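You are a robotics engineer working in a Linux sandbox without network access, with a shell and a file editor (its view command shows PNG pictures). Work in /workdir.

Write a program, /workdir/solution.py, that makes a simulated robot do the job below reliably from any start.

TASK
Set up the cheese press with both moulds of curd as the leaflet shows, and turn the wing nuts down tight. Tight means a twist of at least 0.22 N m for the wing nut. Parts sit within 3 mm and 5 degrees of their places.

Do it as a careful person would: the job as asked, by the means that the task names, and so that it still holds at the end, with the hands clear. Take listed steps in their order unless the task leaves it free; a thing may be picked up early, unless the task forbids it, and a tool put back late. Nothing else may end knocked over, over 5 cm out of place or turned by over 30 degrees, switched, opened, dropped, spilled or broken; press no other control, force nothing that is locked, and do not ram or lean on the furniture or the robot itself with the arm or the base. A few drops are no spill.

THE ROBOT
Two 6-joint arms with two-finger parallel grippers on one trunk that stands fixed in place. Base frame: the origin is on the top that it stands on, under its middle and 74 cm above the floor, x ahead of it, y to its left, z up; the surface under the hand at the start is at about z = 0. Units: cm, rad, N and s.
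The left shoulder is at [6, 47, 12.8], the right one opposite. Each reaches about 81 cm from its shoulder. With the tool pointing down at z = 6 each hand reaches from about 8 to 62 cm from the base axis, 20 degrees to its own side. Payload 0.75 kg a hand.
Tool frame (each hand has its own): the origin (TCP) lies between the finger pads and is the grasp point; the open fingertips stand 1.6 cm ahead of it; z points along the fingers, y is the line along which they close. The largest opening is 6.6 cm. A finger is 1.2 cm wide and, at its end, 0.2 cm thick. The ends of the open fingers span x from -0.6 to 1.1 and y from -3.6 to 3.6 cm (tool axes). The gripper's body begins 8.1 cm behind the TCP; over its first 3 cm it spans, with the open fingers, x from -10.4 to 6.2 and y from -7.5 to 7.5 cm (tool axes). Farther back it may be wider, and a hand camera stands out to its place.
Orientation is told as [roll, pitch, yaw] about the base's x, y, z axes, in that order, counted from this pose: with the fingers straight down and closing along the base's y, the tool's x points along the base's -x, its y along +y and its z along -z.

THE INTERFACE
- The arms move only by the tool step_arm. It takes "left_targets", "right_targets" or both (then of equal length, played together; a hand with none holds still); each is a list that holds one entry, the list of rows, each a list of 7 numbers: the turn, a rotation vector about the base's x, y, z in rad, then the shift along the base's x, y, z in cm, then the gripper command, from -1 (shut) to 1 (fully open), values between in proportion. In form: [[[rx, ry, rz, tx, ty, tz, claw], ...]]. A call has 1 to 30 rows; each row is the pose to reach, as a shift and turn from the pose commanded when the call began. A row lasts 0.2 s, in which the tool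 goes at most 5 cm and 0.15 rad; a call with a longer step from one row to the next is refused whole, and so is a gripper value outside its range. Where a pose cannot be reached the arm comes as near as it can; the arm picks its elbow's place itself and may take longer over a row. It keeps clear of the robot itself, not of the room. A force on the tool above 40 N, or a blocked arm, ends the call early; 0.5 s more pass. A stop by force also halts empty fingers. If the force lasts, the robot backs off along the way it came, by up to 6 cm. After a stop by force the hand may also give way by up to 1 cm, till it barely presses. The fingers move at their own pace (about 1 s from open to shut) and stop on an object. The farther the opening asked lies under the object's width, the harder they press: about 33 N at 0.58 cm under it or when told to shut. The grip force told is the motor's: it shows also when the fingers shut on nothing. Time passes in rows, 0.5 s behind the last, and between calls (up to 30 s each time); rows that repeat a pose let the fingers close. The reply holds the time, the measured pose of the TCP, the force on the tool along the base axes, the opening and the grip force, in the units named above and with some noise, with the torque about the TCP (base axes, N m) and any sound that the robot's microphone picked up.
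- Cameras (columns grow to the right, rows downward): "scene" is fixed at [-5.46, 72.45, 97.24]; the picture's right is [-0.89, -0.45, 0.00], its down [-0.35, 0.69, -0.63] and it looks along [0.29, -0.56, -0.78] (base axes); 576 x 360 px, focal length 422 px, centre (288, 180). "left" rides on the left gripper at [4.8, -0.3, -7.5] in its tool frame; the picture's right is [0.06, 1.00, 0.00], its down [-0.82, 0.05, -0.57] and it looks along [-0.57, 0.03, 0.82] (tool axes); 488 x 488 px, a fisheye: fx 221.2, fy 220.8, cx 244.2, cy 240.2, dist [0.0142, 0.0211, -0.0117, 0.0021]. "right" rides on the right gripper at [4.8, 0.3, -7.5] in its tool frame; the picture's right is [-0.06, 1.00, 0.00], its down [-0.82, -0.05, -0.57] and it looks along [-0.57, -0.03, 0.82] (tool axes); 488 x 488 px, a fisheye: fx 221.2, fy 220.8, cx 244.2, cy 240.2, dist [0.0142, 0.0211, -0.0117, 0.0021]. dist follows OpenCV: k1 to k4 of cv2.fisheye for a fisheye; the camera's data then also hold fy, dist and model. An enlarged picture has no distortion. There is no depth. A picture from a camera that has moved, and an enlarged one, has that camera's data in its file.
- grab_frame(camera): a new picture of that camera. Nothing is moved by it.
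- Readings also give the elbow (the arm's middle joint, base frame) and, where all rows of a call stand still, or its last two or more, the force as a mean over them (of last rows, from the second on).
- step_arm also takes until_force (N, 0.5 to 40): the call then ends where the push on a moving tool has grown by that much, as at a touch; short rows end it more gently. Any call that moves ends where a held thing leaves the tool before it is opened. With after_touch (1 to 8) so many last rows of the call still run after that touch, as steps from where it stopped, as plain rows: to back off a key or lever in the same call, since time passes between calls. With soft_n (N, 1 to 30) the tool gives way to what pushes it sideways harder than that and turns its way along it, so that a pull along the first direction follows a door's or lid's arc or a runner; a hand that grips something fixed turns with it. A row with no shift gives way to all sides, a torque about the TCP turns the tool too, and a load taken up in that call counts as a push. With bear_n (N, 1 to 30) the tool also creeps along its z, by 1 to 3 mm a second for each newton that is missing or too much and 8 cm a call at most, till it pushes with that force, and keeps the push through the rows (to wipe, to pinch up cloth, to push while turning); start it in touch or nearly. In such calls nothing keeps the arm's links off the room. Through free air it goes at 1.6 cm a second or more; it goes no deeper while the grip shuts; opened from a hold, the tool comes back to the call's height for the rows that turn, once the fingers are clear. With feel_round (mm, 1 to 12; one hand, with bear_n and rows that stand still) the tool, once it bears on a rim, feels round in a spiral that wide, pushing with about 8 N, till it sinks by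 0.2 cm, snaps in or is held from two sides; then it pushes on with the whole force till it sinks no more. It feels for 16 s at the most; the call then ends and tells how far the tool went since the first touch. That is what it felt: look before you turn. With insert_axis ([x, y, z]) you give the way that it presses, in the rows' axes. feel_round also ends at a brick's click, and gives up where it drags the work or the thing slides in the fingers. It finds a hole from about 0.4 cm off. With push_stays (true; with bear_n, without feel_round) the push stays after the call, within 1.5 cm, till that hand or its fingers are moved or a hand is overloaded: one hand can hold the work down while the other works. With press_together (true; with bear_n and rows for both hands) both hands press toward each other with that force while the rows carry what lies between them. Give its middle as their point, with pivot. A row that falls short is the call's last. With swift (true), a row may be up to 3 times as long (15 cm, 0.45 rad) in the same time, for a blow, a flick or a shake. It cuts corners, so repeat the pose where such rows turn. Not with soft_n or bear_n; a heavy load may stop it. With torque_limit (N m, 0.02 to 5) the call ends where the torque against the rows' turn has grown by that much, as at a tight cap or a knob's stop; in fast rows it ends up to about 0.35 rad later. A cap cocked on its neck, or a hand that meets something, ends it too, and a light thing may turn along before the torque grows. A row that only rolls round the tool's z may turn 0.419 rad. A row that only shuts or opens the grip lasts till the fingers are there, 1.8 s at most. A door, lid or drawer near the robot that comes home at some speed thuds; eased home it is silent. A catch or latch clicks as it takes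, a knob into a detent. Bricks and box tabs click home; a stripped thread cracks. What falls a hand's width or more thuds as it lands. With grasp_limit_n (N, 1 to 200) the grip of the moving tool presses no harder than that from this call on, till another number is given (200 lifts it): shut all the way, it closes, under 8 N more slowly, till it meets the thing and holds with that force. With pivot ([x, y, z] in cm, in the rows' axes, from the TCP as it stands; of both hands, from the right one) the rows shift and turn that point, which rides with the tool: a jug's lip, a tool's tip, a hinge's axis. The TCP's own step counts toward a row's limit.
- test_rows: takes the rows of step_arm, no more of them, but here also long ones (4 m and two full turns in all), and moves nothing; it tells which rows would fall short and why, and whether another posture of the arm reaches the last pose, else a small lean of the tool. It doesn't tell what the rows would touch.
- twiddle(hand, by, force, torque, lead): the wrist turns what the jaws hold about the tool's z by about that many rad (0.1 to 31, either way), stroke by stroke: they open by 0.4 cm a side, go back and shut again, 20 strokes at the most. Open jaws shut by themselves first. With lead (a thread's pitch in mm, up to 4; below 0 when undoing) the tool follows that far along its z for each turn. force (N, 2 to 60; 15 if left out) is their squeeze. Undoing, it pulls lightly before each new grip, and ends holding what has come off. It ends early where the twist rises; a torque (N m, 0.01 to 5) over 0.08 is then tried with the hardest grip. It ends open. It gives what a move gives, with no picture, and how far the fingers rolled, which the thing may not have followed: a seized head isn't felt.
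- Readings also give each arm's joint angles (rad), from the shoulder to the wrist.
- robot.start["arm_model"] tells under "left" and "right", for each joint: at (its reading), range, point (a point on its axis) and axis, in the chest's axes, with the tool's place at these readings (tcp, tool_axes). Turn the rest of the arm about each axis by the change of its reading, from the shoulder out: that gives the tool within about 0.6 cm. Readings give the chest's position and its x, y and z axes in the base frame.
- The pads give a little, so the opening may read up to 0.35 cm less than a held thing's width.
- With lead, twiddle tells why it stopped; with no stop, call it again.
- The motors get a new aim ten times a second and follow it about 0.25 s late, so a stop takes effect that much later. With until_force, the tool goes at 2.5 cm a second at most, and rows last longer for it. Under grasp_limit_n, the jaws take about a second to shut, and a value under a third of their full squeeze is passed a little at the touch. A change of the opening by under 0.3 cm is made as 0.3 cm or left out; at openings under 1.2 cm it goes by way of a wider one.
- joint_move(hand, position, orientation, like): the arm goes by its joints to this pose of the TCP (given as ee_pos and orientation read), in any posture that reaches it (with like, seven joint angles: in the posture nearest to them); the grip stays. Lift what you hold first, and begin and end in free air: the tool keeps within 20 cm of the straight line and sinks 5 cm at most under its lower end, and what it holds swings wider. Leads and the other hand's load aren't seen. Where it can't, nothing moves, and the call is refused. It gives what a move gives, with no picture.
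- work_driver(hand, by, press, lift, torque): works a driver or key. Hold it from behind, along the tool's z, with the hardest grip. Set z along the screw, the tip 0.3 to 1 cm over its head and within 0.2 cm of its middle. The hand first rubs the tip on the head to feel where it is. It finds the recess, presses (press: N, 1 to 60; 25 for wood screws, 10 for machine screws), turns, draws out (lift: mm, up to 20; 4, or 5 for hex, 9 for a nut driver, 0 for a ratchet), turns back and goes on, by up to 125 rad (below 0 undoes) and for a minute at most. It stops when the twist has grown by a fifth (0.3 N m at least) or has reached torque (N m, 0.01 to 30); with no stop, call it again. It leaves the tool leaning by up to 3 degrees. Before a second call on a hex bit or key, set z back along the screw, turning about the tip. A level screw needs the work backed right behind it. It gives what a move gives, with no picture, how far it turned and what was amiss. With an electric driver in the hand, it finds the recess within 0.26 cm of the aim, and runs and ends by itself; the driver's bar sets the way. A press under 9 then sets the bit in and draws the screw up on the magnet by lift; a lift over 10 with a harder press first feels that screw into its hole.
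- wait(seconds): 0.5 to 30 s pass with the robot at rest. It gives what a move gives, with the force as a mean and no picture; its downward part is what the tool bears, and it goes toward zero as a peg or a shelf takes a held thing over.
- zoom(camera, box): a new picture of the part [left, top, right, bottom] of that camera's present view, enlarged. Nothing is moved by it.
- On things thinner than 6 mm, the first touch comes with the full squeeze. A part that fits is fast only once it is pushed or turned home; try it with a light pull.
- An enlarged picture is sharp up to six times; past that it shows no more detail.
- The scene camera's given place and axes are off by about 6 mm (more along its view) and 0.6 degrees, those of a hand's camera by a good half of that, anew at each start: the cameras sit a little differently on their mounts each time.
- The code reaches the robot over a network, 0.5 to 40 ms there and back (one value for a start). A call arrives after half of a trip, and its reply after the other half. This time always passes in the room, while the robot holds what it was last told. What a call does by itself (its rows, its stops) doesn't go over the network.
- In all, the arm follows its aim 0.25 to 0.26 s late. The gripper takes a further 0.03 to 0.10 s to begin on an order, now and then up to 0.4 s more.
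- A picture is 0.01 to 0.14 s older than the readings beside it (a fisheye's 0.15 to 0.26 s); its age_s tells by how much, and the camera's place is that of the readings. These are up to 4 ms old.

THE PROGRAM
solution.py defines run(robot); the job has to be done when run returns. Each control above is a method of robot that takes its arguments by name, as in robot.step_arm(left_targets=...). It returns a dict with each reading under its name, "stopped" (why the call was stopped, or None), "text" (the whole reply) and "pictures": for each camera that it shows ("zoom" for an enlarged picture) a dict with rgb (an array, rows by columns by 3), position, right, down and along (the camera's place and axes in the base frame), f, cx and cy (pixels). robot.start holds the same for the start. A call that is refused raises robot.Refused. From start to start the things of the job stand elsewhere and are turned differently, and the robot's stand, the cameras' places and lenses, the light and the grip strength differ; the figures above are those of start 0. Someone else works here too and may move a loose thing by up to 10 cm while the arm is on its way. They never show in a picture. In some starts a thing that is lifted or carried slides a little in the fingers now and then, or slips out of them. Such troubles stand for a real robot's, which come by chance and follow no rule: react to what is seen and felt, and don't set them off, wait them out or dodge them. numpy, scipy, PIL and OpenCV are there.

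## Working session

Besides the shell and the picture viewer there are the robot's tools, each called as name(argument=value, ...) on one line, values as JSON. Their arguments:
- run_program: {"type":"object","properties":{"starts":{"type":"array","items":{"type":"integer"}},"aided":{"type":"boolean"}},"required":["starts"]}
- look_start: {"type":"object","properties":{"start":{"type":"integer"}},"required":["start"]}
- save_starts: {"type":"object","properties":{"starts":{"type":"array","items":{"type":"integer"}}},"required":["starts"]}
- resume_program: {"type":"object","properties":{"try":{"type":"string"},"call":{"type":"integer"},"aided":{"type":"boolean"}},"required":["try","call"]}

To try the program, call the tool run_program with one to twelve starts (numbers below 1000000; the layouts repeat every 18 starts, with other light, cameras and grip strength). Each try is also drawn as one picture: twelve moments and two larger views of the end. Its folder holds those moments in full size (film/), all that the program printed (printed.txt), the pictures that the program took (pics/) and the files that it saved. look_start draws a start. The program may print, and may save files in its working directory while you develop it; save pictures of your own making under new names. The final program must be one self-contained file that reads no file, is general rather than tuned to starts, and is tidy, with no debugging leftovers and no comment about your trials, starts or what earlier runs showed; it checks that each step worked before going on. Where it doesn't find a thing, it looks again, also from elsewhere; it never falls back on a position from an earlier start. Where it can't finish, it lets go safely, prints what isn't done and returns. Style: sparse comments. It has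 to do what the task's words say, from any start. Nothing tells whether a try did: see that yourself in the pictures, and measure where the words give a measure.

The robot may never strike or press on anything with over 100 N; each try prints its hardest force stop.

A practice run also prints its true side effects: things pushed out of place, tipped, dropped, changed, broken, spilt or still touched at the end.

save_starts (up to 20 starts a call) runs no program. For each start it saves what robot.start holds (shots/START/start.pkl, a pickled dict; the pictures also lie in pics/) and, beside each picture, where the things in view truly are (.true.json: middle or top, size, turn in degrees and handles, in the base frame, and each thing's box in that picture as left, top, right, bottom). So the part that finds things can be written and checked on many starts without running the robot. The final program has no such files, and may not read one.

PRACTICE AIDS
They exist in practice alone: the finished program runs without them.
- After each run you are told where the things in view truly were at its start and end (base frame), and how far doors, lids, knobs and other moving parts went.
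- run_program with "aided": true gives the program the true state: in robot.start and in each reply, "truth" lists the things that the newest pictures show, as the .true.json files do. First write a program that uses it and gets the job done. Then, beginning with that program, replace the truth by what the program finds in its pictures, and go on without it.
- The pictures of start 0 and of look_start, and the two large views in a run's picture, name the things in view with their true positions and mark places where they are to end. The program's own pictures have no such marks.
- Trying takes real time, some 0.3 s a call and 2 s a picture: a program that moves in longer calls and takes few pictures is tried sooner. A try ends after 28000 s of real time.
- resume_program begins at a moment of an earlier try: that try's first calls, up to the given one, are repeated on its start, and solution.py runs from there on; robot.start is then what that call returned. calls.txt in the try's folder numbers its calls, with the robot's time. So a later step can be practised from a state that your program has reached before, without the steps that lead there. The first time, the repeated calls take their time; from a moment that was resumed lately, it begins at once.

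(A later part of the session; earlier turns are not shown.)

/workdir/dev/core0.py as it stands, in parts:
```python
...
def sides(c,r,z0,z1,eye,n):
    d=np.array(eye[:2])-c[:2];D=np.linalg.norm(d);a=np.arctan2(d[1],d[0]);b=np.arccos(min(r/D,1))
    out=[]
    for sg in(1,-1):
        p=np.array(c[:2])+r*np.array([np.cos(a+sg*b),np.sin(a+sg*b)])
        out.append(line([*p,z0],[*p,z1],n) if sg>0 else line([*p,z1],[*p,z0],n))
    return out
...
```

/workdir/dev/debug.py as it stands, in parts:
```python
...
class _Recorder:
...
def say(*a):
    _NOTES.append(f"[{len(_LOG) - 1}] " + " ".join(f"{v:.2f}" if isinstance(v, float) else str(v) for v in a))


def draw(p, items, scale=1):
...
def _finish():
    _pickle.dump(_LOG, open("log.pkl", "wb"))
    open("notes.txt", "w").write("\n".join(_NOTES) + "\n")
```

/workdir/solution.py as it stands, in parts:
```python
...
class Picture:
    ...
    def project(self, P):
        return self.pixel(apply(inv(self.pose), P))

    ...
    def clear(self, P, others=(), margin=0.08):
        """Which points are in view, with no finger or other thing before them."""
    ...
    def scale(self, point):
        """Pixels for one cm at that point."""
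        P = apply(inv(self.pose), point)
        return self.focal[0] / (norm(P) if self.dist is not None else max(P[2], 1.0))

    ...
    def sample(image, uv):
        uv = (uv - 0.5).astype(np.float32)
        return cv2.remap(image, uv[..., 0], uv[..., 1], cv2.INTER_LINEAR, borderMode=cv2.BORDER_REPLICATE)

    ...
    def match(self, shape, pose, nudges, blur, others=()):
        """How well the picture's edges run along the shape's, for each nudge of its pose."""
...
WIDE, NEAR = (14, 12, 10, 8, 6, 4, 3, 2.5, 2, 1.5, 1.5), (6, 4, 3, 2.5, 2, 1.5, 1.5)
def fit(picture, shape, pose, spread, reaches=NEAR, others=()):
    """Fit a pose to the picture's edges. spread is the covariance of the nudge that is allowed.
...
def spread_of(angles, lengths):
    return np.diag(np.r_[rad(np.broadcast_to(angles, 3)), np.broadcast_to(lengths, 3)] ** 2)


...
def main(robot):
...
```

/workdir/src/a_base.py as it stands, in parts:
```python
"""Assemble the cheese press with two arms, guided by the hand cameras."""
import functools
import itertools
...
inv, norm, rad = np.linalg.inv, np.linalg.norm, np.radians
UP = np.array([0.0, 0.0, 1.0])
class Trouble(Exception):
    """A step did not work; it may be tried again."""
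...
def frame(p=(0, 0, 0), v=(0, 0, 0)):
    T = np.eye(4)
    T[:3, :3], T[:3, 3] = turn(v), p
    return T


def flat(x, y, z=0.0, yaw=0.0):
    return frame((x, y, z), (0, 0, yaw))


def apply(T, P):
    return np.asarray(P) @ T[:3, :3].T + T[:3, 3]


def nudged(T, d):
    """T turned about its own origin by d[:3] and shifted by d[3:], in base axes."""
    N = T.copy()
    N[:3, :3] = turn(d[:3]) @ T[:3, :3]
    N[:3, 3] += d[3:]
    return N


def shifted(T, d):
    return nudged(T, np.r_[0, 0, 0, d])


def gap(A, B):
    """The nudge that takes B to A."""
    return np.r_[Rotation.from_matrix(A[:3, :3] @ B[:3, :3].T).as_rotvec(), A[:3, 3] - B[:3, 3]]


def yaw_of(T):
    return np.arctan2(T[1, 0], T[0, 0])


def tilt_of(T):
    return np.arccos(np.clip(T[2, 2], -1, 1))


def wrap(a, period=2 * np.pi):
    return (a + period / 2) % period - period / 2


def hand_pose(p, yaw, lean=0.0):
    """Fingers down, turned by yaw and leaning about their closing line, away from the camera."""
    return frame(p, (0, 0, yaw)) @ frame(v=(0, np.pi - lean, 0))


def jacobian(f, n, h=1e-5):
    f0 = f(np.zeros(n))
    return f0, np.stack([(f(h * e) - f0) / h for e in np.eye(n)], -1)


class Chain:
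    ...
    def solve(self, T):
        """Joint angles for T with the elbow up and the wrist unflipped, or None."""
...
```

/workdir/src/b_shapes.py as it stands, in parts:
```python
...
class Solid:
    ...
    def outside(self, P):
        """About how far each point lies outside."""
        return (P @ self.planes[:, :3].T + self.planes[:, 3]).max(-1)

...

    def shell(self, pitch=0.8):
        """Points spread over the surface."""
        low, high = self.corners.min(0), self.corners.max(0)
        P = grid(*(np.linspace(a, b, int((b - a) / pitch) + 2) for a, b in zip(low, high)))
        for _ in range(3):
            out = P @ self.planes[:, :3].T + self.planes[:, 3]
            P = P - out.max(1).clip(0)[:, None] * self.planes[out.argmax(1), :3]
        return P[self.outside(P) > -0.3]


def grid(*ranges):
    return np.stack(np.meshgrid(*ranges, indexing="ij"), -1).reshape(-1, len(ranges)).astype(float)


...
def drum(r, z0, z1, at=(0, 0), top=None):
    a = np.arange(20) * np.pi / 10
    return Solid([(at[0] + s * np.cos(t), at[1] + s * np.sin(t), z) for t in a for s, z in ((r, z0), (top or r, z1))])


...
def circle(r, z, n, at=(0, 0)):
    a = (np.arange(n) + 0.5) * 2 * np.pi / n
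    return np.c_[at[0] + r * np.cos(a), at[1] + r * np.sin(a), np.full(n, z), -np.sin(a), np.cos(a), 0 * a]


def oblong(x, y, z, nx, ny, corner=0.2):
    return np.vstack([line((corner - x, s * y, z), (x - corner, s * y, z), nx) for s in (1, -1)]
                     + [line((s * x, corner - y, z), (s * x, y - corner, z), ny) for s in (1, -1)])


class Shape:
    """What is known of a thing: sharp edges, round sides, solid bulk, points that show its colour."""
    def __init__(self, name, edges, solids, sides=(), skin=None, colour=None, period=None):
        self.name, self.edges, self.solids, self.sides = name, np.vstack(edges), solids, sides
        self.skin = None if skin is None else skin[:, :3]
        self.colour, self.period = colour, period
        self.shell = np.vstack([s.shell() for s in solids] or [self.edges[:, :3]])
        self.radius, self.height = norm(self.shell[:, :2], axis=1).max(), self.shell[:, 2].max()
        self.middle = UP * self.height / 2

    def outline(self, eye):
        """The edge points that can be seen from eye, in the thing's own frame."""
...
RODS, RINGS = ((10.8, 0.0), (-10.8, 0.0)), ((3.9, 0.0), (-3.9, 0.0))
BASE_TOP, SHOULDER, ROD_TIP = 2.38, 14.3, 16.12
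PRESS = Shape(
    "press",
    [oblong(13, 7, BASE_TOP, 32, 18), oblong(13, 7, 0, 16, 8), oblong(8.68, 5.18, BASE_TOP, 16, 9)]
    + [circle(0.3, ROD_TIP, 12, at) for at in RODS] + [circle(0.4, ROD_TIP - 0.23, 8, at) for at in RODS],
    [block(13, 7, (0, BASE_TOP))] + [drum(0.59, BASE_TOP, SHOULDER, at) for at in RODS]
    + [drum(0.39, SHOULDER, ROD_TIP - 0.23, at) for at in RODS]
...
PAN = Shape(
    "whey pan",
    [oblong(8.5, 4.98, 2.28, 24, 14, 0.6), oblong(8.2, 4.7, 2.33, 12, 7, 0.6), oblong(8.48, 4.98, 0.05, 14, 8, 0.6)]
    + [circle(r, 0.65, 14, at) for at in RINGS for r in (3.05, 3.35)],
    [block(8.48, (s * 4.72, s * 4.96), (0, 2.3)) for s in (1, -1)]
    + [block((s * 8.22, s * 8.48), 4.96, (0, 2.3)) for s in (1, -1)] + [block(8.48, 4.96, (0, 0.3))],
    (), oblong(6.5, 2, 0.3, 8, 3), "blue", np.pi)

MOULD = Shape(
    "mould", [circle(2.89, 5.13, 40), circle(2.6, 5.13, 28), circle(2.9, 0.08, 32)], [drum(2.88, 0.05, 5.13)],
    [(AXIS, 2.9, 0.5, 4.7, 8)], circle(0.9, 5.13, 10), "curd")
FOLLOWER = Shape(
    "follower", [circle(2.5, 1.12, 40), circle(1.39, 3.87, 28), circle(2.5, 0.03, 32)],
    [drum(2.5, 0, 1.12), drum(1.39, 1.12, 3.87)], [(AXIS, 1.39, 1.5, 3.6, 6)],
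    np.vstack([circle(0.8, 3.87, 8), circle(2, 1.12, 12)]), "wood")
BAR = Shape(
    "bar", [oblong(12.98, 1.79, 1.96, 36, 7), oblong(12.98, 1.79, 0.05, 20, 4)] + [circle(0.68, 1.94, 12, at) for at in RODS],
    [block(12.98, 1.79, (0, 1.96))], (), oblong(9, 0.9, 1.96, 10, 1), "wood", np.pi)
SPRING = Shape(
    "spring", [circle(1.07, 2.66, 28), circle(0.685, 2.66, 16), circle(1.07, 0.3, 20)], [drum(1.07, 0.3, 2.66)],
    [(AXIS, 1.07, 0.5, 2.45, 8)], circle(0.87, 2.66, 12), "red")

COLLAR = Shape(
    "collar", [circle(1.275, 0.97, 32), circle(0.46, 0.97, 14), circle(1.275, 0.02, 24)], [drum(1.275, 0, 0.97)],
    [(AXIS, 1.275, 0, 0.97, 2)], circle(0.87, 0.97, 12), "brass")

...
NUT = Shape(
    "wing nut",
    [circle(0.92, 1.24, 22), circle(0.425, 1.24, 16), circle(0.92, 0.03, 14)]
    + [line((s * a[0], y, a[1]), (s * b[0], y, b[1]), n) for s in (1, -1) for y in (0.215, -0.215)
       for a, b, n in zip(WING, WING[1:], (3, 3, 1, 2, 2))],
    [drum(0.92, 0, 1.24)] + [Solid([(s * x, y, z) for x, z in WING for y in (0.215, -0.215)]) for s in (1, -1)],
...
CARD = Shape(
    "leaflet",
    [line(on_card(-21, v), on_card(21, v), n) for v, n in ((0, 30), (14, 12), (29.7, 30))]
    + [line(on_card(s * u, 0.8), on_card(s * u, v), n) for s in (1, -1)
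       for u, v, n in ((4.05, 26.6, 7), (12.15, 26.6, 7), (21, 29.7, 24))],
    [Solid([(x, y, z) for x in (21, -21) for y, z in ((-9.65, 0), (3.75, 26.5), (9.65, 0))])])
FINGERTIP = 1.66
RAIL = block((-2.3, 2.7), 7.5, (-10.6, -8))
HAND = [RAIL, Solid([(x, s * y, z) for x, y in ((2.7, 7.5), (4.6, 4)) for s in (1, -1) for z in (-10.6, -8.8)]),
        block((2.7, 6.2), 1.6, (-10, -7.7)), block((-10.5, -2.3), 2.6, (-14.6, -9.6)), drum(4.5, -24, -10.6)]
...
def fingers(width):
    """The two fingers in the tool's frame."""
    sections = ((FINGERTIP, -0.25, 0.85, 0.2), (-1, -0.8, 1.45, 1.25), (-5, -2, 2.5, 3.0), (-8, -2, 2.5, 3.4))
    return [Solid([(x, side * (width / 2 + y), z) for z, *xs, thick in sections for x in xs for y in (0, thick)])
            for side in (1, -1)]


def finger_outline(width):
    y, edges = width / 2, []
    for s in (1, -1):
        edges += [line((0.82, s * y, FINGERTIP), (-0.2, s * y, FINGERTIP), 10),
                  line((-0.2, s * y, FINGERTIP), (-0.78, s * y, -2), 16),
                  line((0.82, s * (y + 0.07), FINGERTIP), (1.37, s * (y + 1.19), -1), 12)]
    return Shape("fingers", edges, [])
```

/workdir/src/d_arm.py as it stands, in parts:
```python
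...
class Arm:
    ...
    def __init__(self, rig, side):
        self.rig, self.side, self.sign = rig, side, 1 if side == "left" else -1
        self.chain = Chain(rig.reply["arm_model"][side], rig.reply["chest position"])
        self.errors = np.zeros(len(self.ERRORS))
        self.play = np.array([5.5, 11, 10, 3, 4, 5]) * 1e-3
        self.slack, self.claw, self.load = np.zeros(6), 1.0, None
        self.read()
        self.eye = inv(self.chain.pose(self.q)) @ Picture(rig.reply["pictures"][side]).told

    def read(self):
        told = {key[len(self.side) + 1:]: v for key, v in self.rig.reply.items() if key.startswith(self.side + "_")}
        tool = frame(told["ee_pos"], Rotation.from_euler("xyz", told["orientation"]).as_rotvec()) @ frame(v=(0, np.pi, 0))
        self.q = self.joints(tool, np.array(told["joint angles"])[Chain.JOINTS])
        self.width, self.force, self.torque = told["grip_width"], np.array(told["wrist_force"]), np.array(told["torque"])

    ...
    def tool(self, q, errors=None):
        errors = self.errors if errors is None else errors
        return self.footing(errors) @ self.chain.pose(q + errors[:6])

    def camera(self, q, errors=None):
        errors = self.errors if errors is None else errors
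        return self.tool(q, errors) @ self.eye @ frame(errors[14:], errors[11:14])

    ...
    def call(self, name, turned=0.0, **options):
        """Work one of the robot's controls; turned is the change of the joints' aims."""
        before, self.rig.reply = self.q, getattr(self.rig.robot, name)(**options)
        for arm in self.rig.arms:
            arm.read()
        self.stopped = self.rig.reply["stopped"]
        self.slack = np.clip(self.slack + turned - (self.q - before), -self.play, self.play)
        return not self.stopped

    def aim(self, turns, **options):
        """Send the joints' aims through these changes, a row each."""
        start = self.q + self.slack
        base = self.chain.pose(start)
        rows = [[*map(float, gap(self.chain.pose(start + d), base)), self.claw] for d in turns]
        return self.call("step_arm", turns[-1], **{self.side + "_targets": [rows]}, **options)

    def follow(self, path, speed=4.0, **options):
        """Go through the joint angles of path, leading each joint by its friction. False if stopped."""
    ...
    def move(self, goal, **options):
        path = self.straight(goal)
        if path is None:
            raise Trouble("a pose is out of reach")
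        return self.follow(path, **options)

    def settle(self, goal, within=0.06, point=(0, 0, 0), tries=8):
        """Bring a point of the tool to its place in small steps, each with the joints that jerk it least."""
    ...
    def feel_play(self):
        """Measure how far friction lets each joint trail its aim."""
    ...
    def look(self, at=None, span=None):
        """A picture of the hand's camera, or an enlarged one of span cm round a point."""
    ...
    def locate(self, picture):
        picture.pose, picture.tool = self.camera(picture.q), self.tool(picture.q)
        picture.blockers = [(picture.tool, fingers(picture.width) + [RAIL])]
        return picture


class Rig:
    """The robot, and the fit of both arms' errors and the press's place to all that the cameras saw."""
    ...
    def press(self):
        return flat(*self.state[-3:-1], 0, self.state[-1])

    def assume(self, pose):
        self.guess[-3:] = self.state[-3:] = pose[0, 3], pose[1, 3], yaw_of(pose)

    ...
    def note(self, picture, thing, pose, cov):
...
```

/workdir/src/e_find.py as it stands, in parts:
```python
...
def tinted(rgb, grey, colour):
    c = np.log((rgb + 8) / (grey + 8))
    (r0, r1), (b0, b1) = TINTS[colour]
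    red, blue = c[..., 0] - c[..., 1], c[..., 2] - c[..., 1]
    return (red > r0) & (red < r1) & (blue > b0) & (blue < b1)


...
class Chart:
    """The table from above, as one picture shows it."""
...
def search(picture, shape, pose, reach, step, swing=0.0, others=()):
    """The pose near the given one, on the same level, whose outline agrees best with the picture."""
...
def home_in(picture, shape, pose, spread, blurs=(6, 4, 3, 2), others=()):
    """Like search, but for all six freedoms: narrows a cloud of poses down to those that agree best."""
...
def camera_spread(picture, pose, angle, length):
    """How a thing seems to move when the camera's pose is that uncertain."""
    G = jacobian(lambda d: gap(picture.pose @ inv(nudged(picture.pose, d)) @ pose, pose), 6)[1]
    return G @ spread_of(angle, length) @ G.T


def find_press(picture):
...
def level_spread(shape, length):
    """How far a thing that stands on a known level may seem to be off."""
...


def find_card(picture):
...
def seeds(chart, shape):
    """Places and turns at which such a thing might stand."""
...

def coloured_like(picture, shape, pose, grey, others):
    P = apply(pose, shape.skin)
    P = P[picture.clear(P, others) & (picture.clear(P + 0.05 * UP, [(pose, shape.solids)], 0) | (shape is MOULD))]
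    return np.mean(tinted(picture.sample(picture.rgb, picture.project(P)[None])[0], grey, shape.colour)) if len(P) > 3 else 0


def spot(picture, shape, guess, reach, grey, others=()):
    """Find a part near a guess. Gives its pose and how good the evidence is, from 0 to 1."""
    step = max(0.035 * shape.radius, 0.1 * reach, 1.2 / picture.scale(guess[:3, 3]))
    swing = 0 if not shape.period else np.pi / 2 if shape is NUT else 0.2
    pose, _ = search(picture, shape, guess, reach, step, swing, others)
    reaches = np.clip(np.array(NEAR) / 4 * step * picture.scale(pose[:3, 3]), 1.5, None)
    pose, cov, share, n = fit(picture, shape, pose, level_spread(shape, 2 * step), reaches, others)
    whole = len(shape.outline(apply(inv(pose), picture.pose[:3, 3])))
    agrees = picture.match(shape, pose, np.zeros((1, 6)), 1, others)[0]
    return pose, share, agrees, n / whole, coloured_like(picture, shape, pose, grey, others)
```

View /workdir/tmp/a.png

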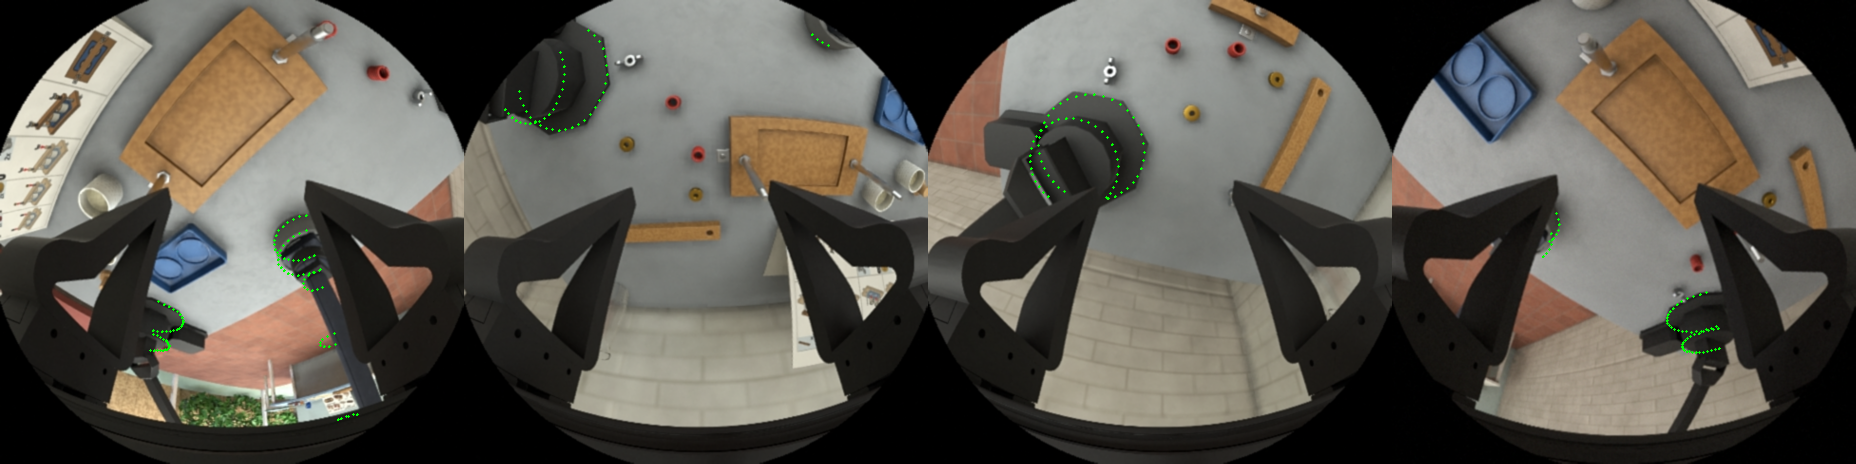

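```bash
cd /workdir && python - <<'E'
s=open('src/e_find.py').read()
i=s.index('def coloured_like')
s=s[:i]+'''def coloured_like(picture, shape, pose, grey, others):
    P = apply(pose, shape.skin)
    P = P[picture.clear(P, others)]
    if shape is not MOULD:
        P = P[picture.clear(P, [(pose, shape.solids)])]
    return len(P) > 2 and tinted(picture.sample(picture.rgb, picture.project(P)[None])[0], grey, shape.colour).mean() > 0.22


def in_view(picture, shape, pose, others):
    return len(picture.outline(shape, pose, others)) / max(1, len(shape.outline(apply(inv(pose), picture.pose[:3, 3]))))


def merit(picture, shape, pose, share, others):
    """How strongly the picture bears out a fitted pose, from 0 to 1."""
    agrees = picture.match(shape, pose, np.zeros((1, 6)), (picture.focal[0] / 221) ** 0.5, others)[0]
    return (share + agrees) / 2


def spot(picture, shape, guess, reach, others=()):
    """Find a standing part near a guess; gives its pose and the merit of that."""
    step = max(0.035 * shape.radius, 0.1 * reach, 1.2 / picture.scale(guess[:3, 3]))
    swing = 0 if not shape.period else np.pi / 2 if shape is NUT else 0.2
    pose, _ = search(picture, shape, guess, reach, step, swing, others)
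    reaches = np.clip(np.array(NEAR) / 4 * step * picture.scale(pose[:3, 3]), 1.5, None)
    pose, _, share, _ = fit(picture, shape, pose, level_spread(shape, 2 * step), reaches, others)
    return pose, merit(picture, shape, pose, share, others) * (in_view(picture, shape, pose, others) > 0.4)
'''
open('src/e_find.py','w').write(s)
s=open('src/b_shapes.py').read()
s=s.replace("(), oblong(6.5, 2, 0.3, 8, 3), \"blue\"","(), oblong(6.5, 2, 0.3, 8, 3), \"blue\"")
s=s.replace('circle(0.87, 2.66, 12), "red")','np.vstack([circle(0.87, 2.66, 8), circle(1.08, 1.5, 16)]), "red")')
s=s.replace('circle(0.87, 0.97, 12), "brass")','np.vstack([circle(0.87, 0.97, 8), circle(1.28, 0.5, 16)]), "brass")')
s=s.replace('''np.vstack([s.shell() for s in solids] or''','''np.vstack([s.shell(max(0.6, s.radius / 14)) for s in solids] or''')
s=s.replace("def shell(self, pitch=0.8)","def shell(self, pitch)")
open('src/b_shapes.py','w').write(s)
s=open('src/d_arm.py').read()
s=s.replace('''        self.slack, self.claw, self.load = np.zeros(6), 1.0, None
''','''        self.slack, self.strain, self.claw = np.zeros(6), np.zeros(6), 1.0
        self.load, self.hold, self.stopped = None, None, None
''')
s=s.replace('''        self.slack = np.clip(self.slack + turned - (self.q - before), -self.play, self.play)
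''','''        behind = self.slack + turned - (self.q - before)
        self.slack = np.clip(behind, -self.play, self.play)
        self.strain = self.strain + behind - self.slack
''')
s=s.replace('''        picture.blockers = [(picture.tool, fingers(picture.width) + [RAIL])]''','''        picture.blockers = [(picture.tool, fingers(round(picture.width, 1)) + [RAIL])]''')
open('src/d_arm.py','w').write(s)
E
cat > src/f_plan.py <<'E'


# ---------------------------------------------------------------- planning

# Height of the fingertips on the part, its width there, the spare opening, the squeeze, and where it is taken.
Grip = collections.namedtuple("Grip", "tip width spare force spots", defaults=[((0, 0, 0),)])
GRIPS = {PAN: Grip(1.0, 0.28, 1.8, 30, ((0, 4.84, 0), (0, 4.84, np.pi))), MOULD: Grip(3.1, 5.8, 0.8, 20),
         FOLLOWER: Grip(2.5, 2.8, 1.8, 30), BAR: Grip(0.45, 3.6, 2.0, 40), SPRING: Grip(1.2, 2.15, 1.8, 20),
         COLLAR: Grip(0.2, 2.55, 1.8, 30), NUT: Grip(0.8, 4.32, 1.4, 30, ((0, 0, np.pi / 2),))}
RELEASE, LOOK = 0.9, 3.5
Plan = collections.namedtuple("Plan", "cost arm hold take give")


def holds(shape, lean):
    """The part's pose in the tool's frame, for each way to take it."""
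    grip = GRIPS[shape]
    pad = frame((0 if shape is NUT else 0.25, 0, FINGERTIP - 0.5))
    height = grip.tip + 0.5 * (np.cos(lean) + abs(np.sin(lean)))
    return [pad @ inv(hand_pose((x, y, height), yaw, lean)) for x, y, yaw in grip.spots]


class Space:
    """The things that a hand has to keep clear of."""

    def __init__(self, things):
        self.clouds = [apply(pose, shape.shell) for pose, shape in things]
        self.points = np.vstack(self.clouds)
        self.owner = np.repeat(np.arange(len(things)), [len(c) for c in self.clouds])

    def room(self, tool, width, load=None):
        """The distance of each thing from the hand and what it holds."""
        near = norm(self.points - apply(tool, (0, 0, -5)), axis=1) < 22
        P, room = apply(inv(tool), self.points[near]), np.full(len(self.clouds), 9.0)
        distances = [s.outside(P) - 0.5 for s in HAND] + [s.outside(P) for s in fingers(round(min(width, 6.6), 1))]
        if load is not None:
            distances += [s.outside(apply(inv(load[1]), P)) for s in load[0].solids]
        np.minimum.at(room, self.owner[near], np.min(distances, 0))
        return room


def raised(arm, q, height):
    """Joint angles from q up to a height, drawing in where the arm is too short."""
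    path, T = [q], arm.tool(q)
    while T[2, 3] < height - 0.01:
        T = shifted(T, UP * min(2, height - T[2, 3]))
        inward = (arm.chain.shoulder - T[:3, 3]) * (1, 1, 0)
        for _ in range(6):
            q = arm.solve(T, path[-1], 0.02)
            if q is not None:
                break
            T = shifted(T, inward / norm(inward) * np.sign(norm(inward) - 30))
        else:
            return None
        path.append(q)
    return np.array(path)


def route(arm, goal, space):
    """Legs of joint angles that rise, swing over and sink to the goal, as low as is safe."""
    load = arm.load and (arm.load.shape, arm.hold)
    ends = [arm.pose, arm.tool(goal)]
    allowed = [0.7 * space.room(T, arm.width, load) - 0.1 for T in ends]
    lowest = min(T[2, 3] for T in ends)

    def safe(q):
        T = arm.tool(q)
        needed = np.minimum(2.2, np.min([a + 0.4 * norm(T[:2, 3] - E[:2, 3]) for a, E in zip(allowed, ends)], 0))
        return T[2, 3] > min(lowest, 9) - 0.5 and np.all(space.room(T, arm.width, load) > needed)

    for height in np.r_[0, np.arange(lowest + 3, 40, 3)]:
        up, down = raised(arm, arm.q, height), raised(arm, goal, height)
        if up is not None and down is not None:
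            steps = int(np.abs(down[-1] - up[-1]) @ (30, 30, 20, 12, 12, 7)) + 2
            legs = [up[1:], np.linspace(up[-1], down[-1], steps)[1:], down[-2::-1]]
            if all(safe(q) for leg in legs for q in leg):
                return [leg for leg in legs if len(leg)]
    raise Trouble("there is no free way for the hand")


def stance(arm, space, pose, period, hold, width, rise, shunned):
    """The cost and tool pose of the best way to stand over a part's place."""
    best = (np.inf, None)
    for yaw in np.arange(0, 6.2, period or np.pi / 12):
        T = pose @ flat(0, 0, 0, yaw) @ inv(hold)
        top = arm.solve(shifted(T, UP * rise), margin=0.09)
        q = None if top is None else arm.solve(T, top, 0.09)
        if q is None:
            continue
        cost = 0.05 * q[5] ** 2 + q[3] ** 2 + 0.15 / (min(q[2], top[2]) - 0.2) ** 2
        cost += sum(4 for other, S in shunned if other is arm and norm(gap(T, S) * (4, 4, 4, 1, 1, 1)) < 2.5)
        if cost < best[0]:
            room = np.min([space.room(shifted(T, UP * z), width) for z in np.linspace(0, rise, 4)], 0)
            cost += np.sum((0.8 / (room + 0.1)) ** 2) if room.min() > 0.12 else np.inf
            best = min(best, (cost, T), key=lambda option: option[0])
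    return best


def plan(arms, space, shape, source, target, rise, period, shunned, leans=(0, 10, -10, 20, -20, 30, 40)):
    """The best way for one arm to take a part from source to target; its cost is infinite if there is none."""
    grip, best = GRIPS[shape], Plan(np.inf, None, None, None, None)
    for lean, arm in itertools.product(leans, arms):
        for hold in holds(shape, rad(lean)) if (lean / 14) ** 2 < best.cost else ():
            taking, take = stance(arm, space, source, shape.period, hold, grip.width + grip.spare,
                                  shape.height - grip.tip + LOOK - 1, shunned)
            if taking + (lean / 14) ** 2 < best.cost:
                giving, give = stance(arm, space, target, period, hold, grip.width + RELEASE, rise, shunned)
                best = min(best, Plan(taking + giving + (lean / 14) ** 2, arm, hold, take, give), key=lambda p: p.cost)
    return best
E
cat > src/g_bench.py <<'E'


# ---------------------------------------------------------------- the bench

class Part:
    def __init__(self, shape):
        self.shape, self.pose, self.found, self.seated = shape, None, False, False


class Bench:
    """Knows what stands where, and moves the hands about among it."""
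    VIEWS = ((15, 24), (32, 24), (28, 44), (42, 16), (10, 6), (36, 0), (10, 32), (44, 38), (22, 56), (22, 34))
    GLOVE = Shape("hand", [circle(1, 0, 4)], HAND + fingers(6.6))

    def __init__(self, robot):
        self.rig = Rig(robot)
        self.arms, self.active, self.card, self.grey = self.rig.arms, list(self.rig.arms), None, {}
        self.parts = [Part(s) for s in (PAN, BAR, FOLLOWER, FOLLOWER, MOULD, MOULD, SPRING, SPRING, COLLAR, COLLAR, NUT, NUT)]
        self.stand = Shape("stand", [circle(1, 0, 4)], [drum(6, 0, 12, (-1, 0)), drum(4, 12, 45, (-3, 0))] + [
            drum(r, 0, z, arm.chain.shoulder[:2]) for arm in self.arms for r, z in ((10, 1.5), (6.5, 18))])

    def things(self, *without):
        known = [(np.eye(4), self.stand), (self.rig.press if self.rig.guess.any() else None, PRESS), (self.card, CARD)]
        known += [(part.pose, part.shape) for part in self.parts if part not in without]
        return [(pose, shape) for pose, shape in known if pose is not None and shape not in without]

    def others(self, *without):
        """What may hide a thing from the camera."""
        doubtful = [part for part in self.parts if not part.found]
        held = [(arm.pose @ arm.hold, arm.load.shape) for arm in self.arms if arm.load not in (None, *without)]
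        return [(pose, shape.solids) for pose, shape in self.things(*without, *doubtful) + held]

    def travel(self, arm, goal, *without):
        for other in self.arms:
            if other is not arm and other in self.active:
                self.park(other)
        self.go(arm, goal, *without)
        self.active = [arm]

    def go(self, arm, goal, *without):
        q = arm.solve(goal, margin=0.03)
        if q is None:
            raise Trouble("a pose is out of reach")
        space = Space(self.things(*without) + [(other.pose, self.GLOVE) for other in self.arms if other is not arm])
        for leg in route(arm, q, space):
            if not arm.follow(leg):
                raise Trouble(f"the {arm.side} hand was stopped on its way")
        if norm(gap(goal, arm.pose) * (10, 10, 10, 1, 1, 1)) > 2.5:
            raise Trouble(f"the {arm.side} hand did not get there")

    def park(self, arm):
        self.go(arm, hand_pose(arm.chain.shoulder * (1, 1, 0) + (16, 3 * arm.sign, 28), 0))
        self.active = [other for other in self.active if other is not arm]

    def view(self, arm, point, height, yaw=0.0, lean=0.0):
        """A picture from above a point, or from as near to that as the arm gets."""
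        spot_ = np.r_[point[:2], height] + (4 - height * np.tan(lean)) * np.array([np.cos(yaw), np.sin(yaw), 0])
        inward = (arm.chain.shoulder - spot_) * (1, 1, 0)
        space = Space(self.things())
        for pull in range(0, 30, 2):
            T = hand_pose(spot_ + pull * inward / norm(inward), yaw, lean)
            if arm.solve(T, margin=0.12) is not None and space.room(T, arm.width).min() > 2.5:
                self.travel(arm, T)
                return arm.look()
        return None

    def calibrate(self, arm):
        """Learn the arm's friction and errors, and the press's place, from several sides."""
        rig, sign = self.rig, arm.sign
        self.view(arm, (20, sign * 4), 28)
        arm.feel_play()
        picture = arm.look(apply(arm.pose, UP / 2), 10)
        picture.blockers = []
        pose, cov, share, _ = fit(picture, finger_outline(arm.width), picture.tool,
                                  camera_spread(picture, picture.tool, 0.6, 0.5), (24, 18) + WIDE)
        say("fingers", share, gap(pose, picture.tool)[3:])  #D
        if share > 0.5:
            rig.note(picture, None, pose, cov)
        for x, y, yaw in ((20, 4, 0), (28, 4, 0), (24, 12, 1.4), (12, 4, 0), (36, 8, 0.5), (22, -8, 1.2), (24, 22, 0)):
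            picture = self.view(arm, (x, sign * y), 28, -sign * yaw)
            sighting = picture and find_press(picture)
            if sighting:
                break
        else:
            raise Trouble("the press was not found")
        pose, cov = sighting
        if not rig.guess.any():
            rig.assume(pose)
        rig.note(picture, PRESS, pose @ flat(0, 0, 0, np.pi * (pose[:3, 0] @ rig.press[:3, 0] < 0)), cov)
        sightings = 0
        for y, z, yaw, lean in ((10, 24, 1.2, 0), (4, 22, 2.4, 0), (2, 22, 0.1, 0), (4, 21, 0.7, -0.3), (16, 21, 1.5, 0),
                                (-6, 22, 1.3, 0.45), (6, 25, 1.9, 0), (0, 25, 0.5, 0.2), (8, 24, 0, 0)):
            picture = self.view(arm, rig.press[:2, 3] + (0, sign * y), z, -sign * yaw, lean)
            if picture is None:
                continue
            spread = camera_spread(picture, rig.press, 1.5, 1)
            pose, cov, share, n = fit(picture, PRESS, rig.press, spread, WIDE)
            if share < 0.78:
                pose = home_in(picture, PRESS, rig.press, spread + spread_of(2.5, 0.5))
                pose, cov, share, n = fit(picture, PRESS, pose, spread, WIDE)
            say("sight", share, n, gap(pose, rig.press)[3:])  #D
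            if share > 0.72 and n > 100:
                rig.note(picture, PRESS, pose, cov)
                sightings += 1
            if sightings == 6:
                return
        if sightings < 3:
            raise Trouble(f"the {arm.side} hand's camera could not be matched to the press")

    def find_leaflet(self):
        for arm, y in itertools.product(self.arms, (26, 44, 8)):
            self.travel(arm, hand_pose((20, arm.sign * y, 28), 0, 0.85))
            self.card = find_card(arm.look())
            if self.card is not None:
                return

    def confirm(self, picture, part, guess, reach):
        """Find a part near a guess; small parts have to show in an enlarged picture too."""
        shape, others = part.shape, self.others(part)
        pose, worth = spot(picture, shape, guess, reach, others)
        if worth < (0.4 if shape is NUT else 0.5) or not coloured_like(picture, shape, pose, self.grey[picture.arm], others):
            return False
        rough = worth  #D
        if shape.radius < 4:
            close = picture.arm.look(apply(pose, shape.middle), 2 * shape.radius + 3)
            pose, worth = spot(close, shape, pose, 0.4, others)
        say("confirm", shape.name, pose[:3, 3], np.degrees(yaw_of(pose)), rough, worth)  #D
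        if worth > 0.58:
            part.pose, part.found = pose, True
        return worth > 0.58

    def review(self, picture):
        """Look in a fresh picture for the parts that are missing."""
        shapes = dict.fromkeys(part.shape for part in self.parts if self.missing(part))
        for shape in shapes:
            chart = Chart(picture, shape.height / 2, self.others())
            self.grey[picture.arm] = chart.grey
            for guess in seeds(chart, shape):
                wanted = [part for part in self.parts if part.shape is shape and self.missing(part)]
                taken = any(part.found and part.pose is not None and part.shape is shape
                            and norm(part.pose[:2, 3] - guess[:2, 3]) < shape.radius + 1 for part in self.parts)
                if wanted and not taken:
                    part = min(wanted, key=lambda p: 99 if p.pose is None else norm(p.pose[:2, 3] - guess[:2, 3]))
                    self.confirm(picture, part, guess, min(5, 1 + 0.8 * shape.radius))

    def missing(self, part):
        return not part.found and all(arm.load is not part for arm in self.arms)

    def seek(self, parts, near=None):
        """Look from place after place till these parts are found."""
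        views = [(arm, np.array([x, arm.sign * y])) for some in (self.VIEWS[:3], self.VIEWS[3:])
                 for arm in self.arms for x, y in some]
        if near is not None:
            views.sort(key=lambda view: norm(view[1] - near[:2]) + 5 * (view[0] not in self.active))
        for yaw, (arm, point) in itertools.product((0, 1.3), views):
            if all(part.found for part in parts):
                return
            picture = self.view(arm, point, 27 - 5 * yaw, -arm.sign * yaw)
            if picture is not None:
                self.review(picture)
        lost = [part.shape.name for part in parts if not part.found]
        if lost:
            raise Trouble("not found: " + ", ".join(lost))
E
cat > src/h_job.py <<'E'


# ---------------------------------------------------------------- the job

# A part's place: on what (None for the table), where on that, and how high above it the part begins to engage.
Seat = collections.namedtuple("Seat", "base place entry")


def nearest_turn(pose, period, like):
    """The pose turned about its axis, as far as its symmetry lets it, to be like another."""
    angle = yaw_of(inv(pose) @ like)
    return pose @ flat(0, 0, 0, angle - (wrap(angle, period) if period else 0))


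class Job(Bench):
    def __init__(self, robot):
        super().__init__(robot)
        self.shunned = []

    def place_of(self, seat):
        return (np.eye(4) if seat.base is None else self.rig.press if seat.base is PRESS else seat.base.pose) @ seat.place

    def choose(self, part, seat):
        """A plan for the part and the seat that it leads to, which may be a place where the other hand takes over."""
        shape, target = part.shape, self.place_of(seat)
        space, period = Space(self.things(part)), None if shape is NUT else shape.period
        leans = {"leans": (0,)} if shape is NUT else {}
        direct = plan(self.arms, space, shape, part.pose, target, seat.entry + LOOK, period, self.shunned, **leans)
        best, cost = (direct, seat), direct.cost
        if direct.cost < np.inf and tilt_of(direct.hold) > rad(175):
            return best
        points = space.points[space.points[:, 2] < 12, :2]
        free = [(min(6, norm(points - p, axis=1).min() - shape.radius), p) for p in grid(range(8, 46, 3), range(-12, 13, 4))]
        free.sort(key=lambda f: 0.25 * max(norm(f[1] - arm.chain.shoulder[:2]) for arm in self.arms) - f[0])
        for point in [p for room, p in free if room > 2][:4]:
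            for first, second in itertools.permutations(self.arms):
                for yaw in (0, 0.8, 1.6, 2.4) if shape.period else (0,):
                    stop = flat(*point, 0, yaw)
                    on = plan([second], space, shape, stop, target, seat.entry + LOOK, period, self.shunned, (0,))
                    if on.cost + 2.5 < cost:
                        to = plan([first], space, shape, part.pose, stop, LOOK, shape.period, self.shunned)
                        if to.cost + on.cost + 2.5 < cost:
                            best, cost = (to, Seat(None, stop, 0)), to.cost + on.cost + 2.5
        if cost == np.inf:
            raise Trouble(f"no hand can bring the {shape.name} to its place")
        return best

    def approach(self, part, seat):
        """Bring an open hand over the part, wherever that is by now."""
        shape, grip = part.shape, GRIPS[part.shape]
        for _ in range(5):
            self.seek([part], None if part.pose is None else part.pose[:3, 3])
            chosen, stop = self.choose(part, seat)
            arm, known = chosen.arm, part.pose
            say("plan", shape.name, arm.side, chosen.cost, "lean", 180 - np.degrees(tilt_of(chosen.hold)), "relay" * (stop is not seat), chosen.take[:3, 3], chosen.give[:3, 3])  #D
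            if abs(arm.width - grip.width - grip.spare) > 0.25:
                arm.grip(grip.width + grip.spare)
            try:
                self.travel(arm, shifted(chosen.take, UP * (shape.height - grip.tip + LOOK - 1)))
            except Trouble:
                self.shunned.append((arm, chosen.take))
                raise
            picture = arm.look()
            self.grey.setdefault(arm, Chart(picture, 0, self.others()).grey)
            if not self.confirm(picture, part, known, 1.2):
                part.found = False
                self.review(picture)
            elif norm(gap(part.pose, known)[3:5]) < 1.3:
                seen = flat(*part.pose[:3, 3], yaw_of(part.pose))
                take = nearest_turn(seen, shape.period, chosen.take @ chosen.hold) @ inv(chosen.hold)
                return chosen._replace(take=take), stop
        raise Trouble(f"the {shape.name} was not where it had been seen")

    def feel_load(self, arm):
        """See how the part lies in the fingers now."""
        part, shape = arm.load, arm.load.shape
        if arm.width < GRIPS[shape].width - 0.6 or arm.width < 0.02:
            self.lose(arm)
        guess = arm.pose @ arm.hold
        picture = arm.look(apply(guess, shape.middle), 2 * shape.radius + 2) if shape.radius < 4 else arm.look()
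        axes = np.kron(np.eye(2), picture.tool[:3, :3])
        spin = 2 if shape.period else 0.01
        pivot = jacobian(lambda d: gap(nudged(picture.tool, axes @ d) @ arm.hold, guess), 6)[1]
        spread = pivot @ spread_of((1, 3, spin), (0.25, 0.08, 0.25)) @ pivot.T
        pose, _, share, n = fit(picture, shape, guess, spread, WIDE)
        worth = merit(picture, shape, pose, share, ())
        if worth < 0.7:
            start = home_in(picture, shape, guess, 6 * spread, np.array((6, 4, 3, 2)) * picture.focal[0] / 221)
            other, _, share, n = fit(picture, shape, start, 3 * spread, WIDE)
            pose, worth = max((pose, worth), (other, merit(picture, shape, other, share, ())), key=lambda f: f[1])
        say("hold", shape.name, arm.width, worth, n, np.degrees(gap(inv(picture.tool) @ pose, arm.hold)[:3]), gap(inv(picture.tool) @ pose, arm.hold)[3:])  #D
        snap("hold", picture, (shape, pose))  #D
        if worth < 0.45:
            raise Trouble(f"the {shape.name} does not lie well in the fingers")
        arm.hold = inv(picture.tool) @ pose

    def lose(self, arm):
        part, part.pose, part.found, arm.load = arm.load, arm.pose @ arm.hold, False, None
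        part.pose = flat(*part.pose[:2, 3], 0, yaw_of(part.pose))
        raise Trouble(f"the {part.shape.name} slipped out of the fingers")

    def take(self, part, chosen):
        arm, grip = chosen.arm, GRIPS[part.shape]
        depth = part.shape.height - grip.tip
        arm.move(shifted(chosen.take, UP * (depth + 0.6)), speed=2)
        arm.settle(shifted(chosen.take, UP * (depth + 0.3)), 0.08)
        for z in np.linspace(depth + 0.3, 0, int(depth / 0.7) + 2)[1:]:
            arm.settle(shifted(chosen.take, UP * z), 0.08, tries=1 if z else 4)
        say("take", gap(chosen.take, arm.pose)[3:])  #D
        if norm(gap(chosen.take, arm.pose)[3:]) > 0.4:
            part.found = False
            raise Trouble(f"the fingers did not get round the {part.shape.name}")
        hold = inv(arm.pose) @ chosen.take @ chosen.hold
        hold[1, 3] = chosen.hold[1, 3]
        arm.grip(0, grip.force)
        arm.load, arm.hold, part.pose = part, hold, None
        arm.move(shifted(arm.pose, UP * 2), speed=1.5)
        self.feel_load(arm)

    def sight_seat(self, arm, seat):
        """The seat's pose as this hand's camera sees it from here."""
        if seat.base is None:
            return seat.place
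        shape, pose = (PRESS, self.rig.press) if seat.base is PRESS else (seat.base.shape, seat.base.pose)
        others, picture = self.others(seat.base), arm.look()
        spread = camera_spread(picture, pose, 0.5, 0.25) + (0 if shape is PRESS else spread_of((0.5, 0.5, 0.5), 0.1))
        pose, cov, share, n = fit(picture, shape, pose, spread, WIDE[3:], others)
        say("seat", shape.name, share, n, (pose @ seat.place - self.place_of(seat))[:3, 3])  #D
        snap("seat", picture, (shape, pose, others))  #D
        if share < 0.45:
            raise Trouble(f"the {shape.name} was not seen clearly")
        if arm.load.shape.radius < 4:
            picture = arm.look(apply(pose @ seat.place, UP * seat.entry), 2 * arm.load.shape.radius + 3)
            closer, _, share, n = fit(picture, shape, pose, 2 * cov + spread_of(0.1, 0.04), WIDE[3:], others)
            say(" close", share, n, (closer @ seat.place - pose @ seat.place)[:3, 3])  #D
            snap("close", picture, (shape, closer, others))  #D
            pose = closer if share > 0.5 else pose
        return pose @ seat.place

    def lower(self, arm, goal, entry, within=0.04):
        """Steer the part into its seat and go on till it rests; gives the height at which it stopped."""
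        foot = arm.hold[:3, 3]
        arm.move(shifted(goal, UP * (entry + 0.9)), speed=1.5)
        arm.settle(shifted(goal, UP * (entry + 0.5)), 2 * within, foot, 4)
        arm.settle(shifted(goal, UP * (entry + 0.15)), within, foot)
        say("entry", np.degrees(gap(goal, arm.pose)[:3]), apply(goal, foot) - apply(arm.pose, foot))  #D
        arm.strain, aimed, z = np.zeros(6), arm.q, gap(arm.pose, goal)[5]
        while z > -0.7 and gap(arm.pose, goal)[5] - z < 0.3:
            z -= 0.3 if z > entry - 0.5 or z < 0.7 else 0.6
            q = arm.solve(shifted(goal, UP * z), aimed, 0.0)
            if q is None:
                raise Trouble("the seat is out of reach")
            lead = np.clip(arm.slack + 4 * (q - aimed), -arm.play, arm.play) - arm.slack
            going, aimed = arm.aim([(q - aimed + lead) / 2, q - aimed + lead]), q
            say("  down", z, apply(arm.pose, foot) - apply(goal, foot), arm.force, arm.stopped or "")  #D
            if not going:
                break
        return gap(arm.pose, goal)[5]

    def give(self, chosen, seat):
        arm, part = chosen.arm, chosen.arm.load
        shape, period = part.shape, None if part.shape is NUT else part.shape.period
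        place = chosen.give @ chosen.hold
        for attempt in range(4):
            self.travel(arm, shifted(place @ inv(arm.hold), UP * (seat.entry + LOOK)))
            self.feel_load(arm)
            place = nearest_turn(self.sight_seat(arm, seat), period, arm.pose @ arm.hold)
            left = self.lower(arm, place @ inv(arm.hold), seat.entry)
            say("left", left, arm.strain * 1e3)  #D
            if left < 0.25 or shape is NUT or seat.base is None:
                break
            arm.aim([-arm.strain] * 2)
            arm.move(shifted(place @ inv(arm.hold), UP * (seat.entry + 1)), speed=1.5)
        else:
            raise Trouble(f"the {shape.name} did not go into its place")
        if shape is NUT and seat.base is not None:
            return
        arm.aim([-arm.strain] * 2)
        self.let_go(arm, seat.entry)

    def let_go(self, arm, entry):
        part, shape = arm.load, arm.load.shape
        part.pose, arm.load = arm.pose @ arm.hold, None
        arm.grip(GRIPS[shape].width + RELEASE)
        arm.move(shifted(arm.pose, UP * max(entry + 1, shape.height - GRIPS[shape].tip + 2)), speed=1.5)
        picture = arm.look(apply(part.pose, shape.middle), 2 * shape.radius + 2) if shape.radius < 4 else arm.look()
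        others = self.others(part)
        pose, _, share, n = fit(picture, shape, part.pose, spread_of((1.5, 1.5, 1.5 if shape.period else 0.01), 0.2), WIDE[3:], others)
        say("placed", shape.name, share, n, np.degrees(gap(pose, part.pose)[:3]), gap(pose, part.pose)[3:], pose[:3, 3])  #D
        snap("placed", picture, (shape, pose, others))  #D
        part.pose = pose

    def install(self, shape, seat):
        part = min((p for p in self.parts if p.shape is shape and not p.seated), key=lambda p: norm(p.pose[:2, 3] - self.place_of(seat)[:2, 3]))
        while True:
            chosen, stop = self.approach(part, seat)
            self.take(part, chosen)
            self.give(chosen, stop)
            if stop is seat:
                part.seated = True
                return part

    def work(self):
        self.park(self.arms[0])
        for arm in self.arms[::-1]:
            self.calibrate(arm)
        self.find_leaflet()
        self.seek(self.parts)
        pan = self.install(PAN, Seat(PRESS, flat(0, 0, 1.9), BASE_TOP - 1.9))
        rings = sorted(RINGS, key=lambda at: apply(pan.pose, (*at, 0))[1])
        moulds = [self.install(MOULD, Seat(pan, flat(*at, 0.3), 0.35)) for at in rings]
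        for mould in moulds:
            self.install(FOLLOWER, Seat(mould, flat(0, 0, 3.1), 2.1))
        self.install(BAR, Seat(PRESS, flat(0, 0, 9.3), ROD_TIP - 9.3))
        for shape, z in ((SPRING, 11.3), (COLLAR, 14.3)):
            for at in RODS:
                self.install(shape, Seat(PRESS, flat(*at, z), ROD_TIP - z))
E
sed -i 's/^import functools/import collections\nimport functools/' src/a_base.py
cat >> dev/debug.py <<'E'


_SNAPS = [0]


def snap(tag, p, *items):
    _SNAPS[0] += 1
    cv2.imwrite(f"s{len(_LOG) - 1:04d}_{tag}.jpg", draw(p, items))
E
cat > dev/main.py <<'E'


def run(robot):
    job = Job(_Recorder(robot))
    try:
        job.work()
    except Trouble as t:
        print("TROUBLE", t)
        say("TROUBLE", t)
    finally:
        _finish()
E
cat > build.sh <<'E'
#!/bin/bash
cd /workdir && cat src/*.py dev/debug.py ${1:-dev/main.py} > solution.py && python -c "exec(open('solution.py').read())" && wc -l solution.py
E
chmod +x build.sh; ./build.sh
```

```text
1358 solution.py
```

run_program(starts=[0], aided=true)

```text
start 0: the program ran to its end; ended at 108 s after 83 calls; force stops 0; side effects: none; picture: runs/009_start0/film.png
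truly, at the start (base frame, cm): whey pan middle [8.5, 16.8, 1.2], turned -119.0 degrees; press bar middle [39.6, -27.9, 1.0], turned -117.0 degrees; cheese mould middle [40.9, 9.5, 2.6], turned -82.0 degrees; follower middle [32.0, 40.7, 2.0], turned -88.0 degrees; press spring middle [15.0, -23.0, 1.5], turned -104.0 degrees; spring collar middle [7.4, -18.5, 0.5], turned -107.0 degrees; cheese mould middle [26.7, 29.3, 2.6], turned -77.0 degrees; follower middle [21.6, 46.3, 2.0], turned -92.0 degrees; press spring middle [24.3, -23.1, 1.5], turned -100.0 degrees; spring collar middle [25.7, -32.0, 0.5], turned -130.0 degrees; wing nut middle [14.4, -35.8, 1.3], turned -85.0 degrees; wing nut middle [20.9, -42.4, 1.3], turned -88.0 degrees; leaflet middle [50.7, 38.3, 13.3], turned -96.0 degrees; water jug middle [63.0, -50.0, 10.5], turned -75.0 degrees
truly, at the end (base frame, cm): whey pan middle [8.5, 16.8, 1.2], turned -119.0 degrees; press bar middle [39.6, -27.9, 1.0], turned -117.0 degrees; cheese mould middle [40.9, 9.5, 2.6], turned -82.0 degrees; follower middle [32.0, 40.7, 2.0], turned -88.0 degrees; press spring middle [15.0, -23.0, 1.5], turned -104.0 degrees; spring collar middle [7.4, -18.5, 0.5], turned -107.0 degrees; cheese mould middle [26.7, 29.3, 2.6], turned -77.0 degrees; follower middle [21.6, 46.3, 2.0], turned -92.0 degrees; press spring middle [24.3, -23.1, 1.5], turned -100.0 degrees; spring collar middle [25.7, -32.0, 0.5], turned -130.0 degrees; wing nut middle [14.4, -35.8, 1.3], turned -85.0 degrees; wing nut middle [20.9, -42.4, 1.3], turned -88.0 degrees
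TROUBLE there is no free way for the hand
```

```bash
cd /workdir && cat runs/009_start0/notes.txt; tail -5 runs/009_start0/calls.txt | cut -c1-200
```

```text
[10] fingers 0.99 [-0.08 -0.05  0.4 ]
[14] sight 0.89 239 [-0.23  0.25  0.29]
[16] sight 0.96 197 [-0.1  -0.06  0.08]
[18] sight 0.93 254 [0.1  0.18 0.15]
[20] sight 0.88 163 [-0.14 -0.09 -0.  ]
[22] sight 0.93 265 [0.04 0.01 0.  ]
[24] sight 0.94 169 [0.06 0.09 0.14]
[34] fingers 0.97 [ 0.17  0.12 -0.24]
[38] sight 0.89 211 [ 0.08 -0.01  0.18]
[40] sight 0.98 198 [0.03 0.15 0.  ]
[42] sight 0.95 254 [ 0.09 -0.17  0.12]
[44] sight 0.94 163 [-0.25  0.21 -0.09]
[46] sight 0.92 265 [-0.1   0.   -0.06]
[48] sight 0.93 167 [ 0.   -0.23  0.04]
[53] confirm follower [21.67 46.76  0.06] 71.56 0.84 0.92
[54] confirm mould [27.07 29.87 -0.1 ] -0.00 0.88 0.95
[55] confirm spring [ 25.15 -22.64  -0.1 ] 90.00 0.67 0.83
[56] confirm wing nut [5.78 0.35 0.01] 66.63 0.40 0.36
[57] confirm wing nut [41.44 18.58 -0.03] 172.26 0.50 0.32
[58] confirm wing nut [13.85 23.62  0.02] 151.18 0.50 0.64
[59] confirm wing nut [43.33 12.32  0.08] 159.97 0.47 0.48
[61] confirm bar [ 41.54 -24.75  -0.02] 63.52 0.67 0.67
[62] confirm follower [32.13 41.1   0.16] 90.00 0.82 0.89
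[63] confirm mould [41.36  9.99 -0.07] 90.00 0.91 0.94
[64] confirm wing nut [17.02 21.87  0.02] 140.78 0.44 0.40
[70] confirm spring [ 15.7  -22.58   0.13] -0.00 0.97 0.97
[71] confirm collar [ 26.39 -31.58   0.2 ] -0.00 0.85 0.94
[72] confirm wing nut [ 21.82 -42.04   0.01] 92.18 0.46 0.71
[81] confirm whey pan [ 8.97 17.07 -0.49] 61.10 0.86 0.86
[82] confirm collar [  8.18 -18.09   0.11] 90.00 0.92 0.94
[82] plan whey pan left 2.39 lean 0.00  [ 4.57 19.15  2.14] [20.62  0.12  4.56]
[83] TROUBLE there is no free way for the hand
79 102.5 s grab_frame
80 105.5 s step_arm
81 105.5 s grab_frame
82 105.9 s zoom
83 108.1 s step_arm
```

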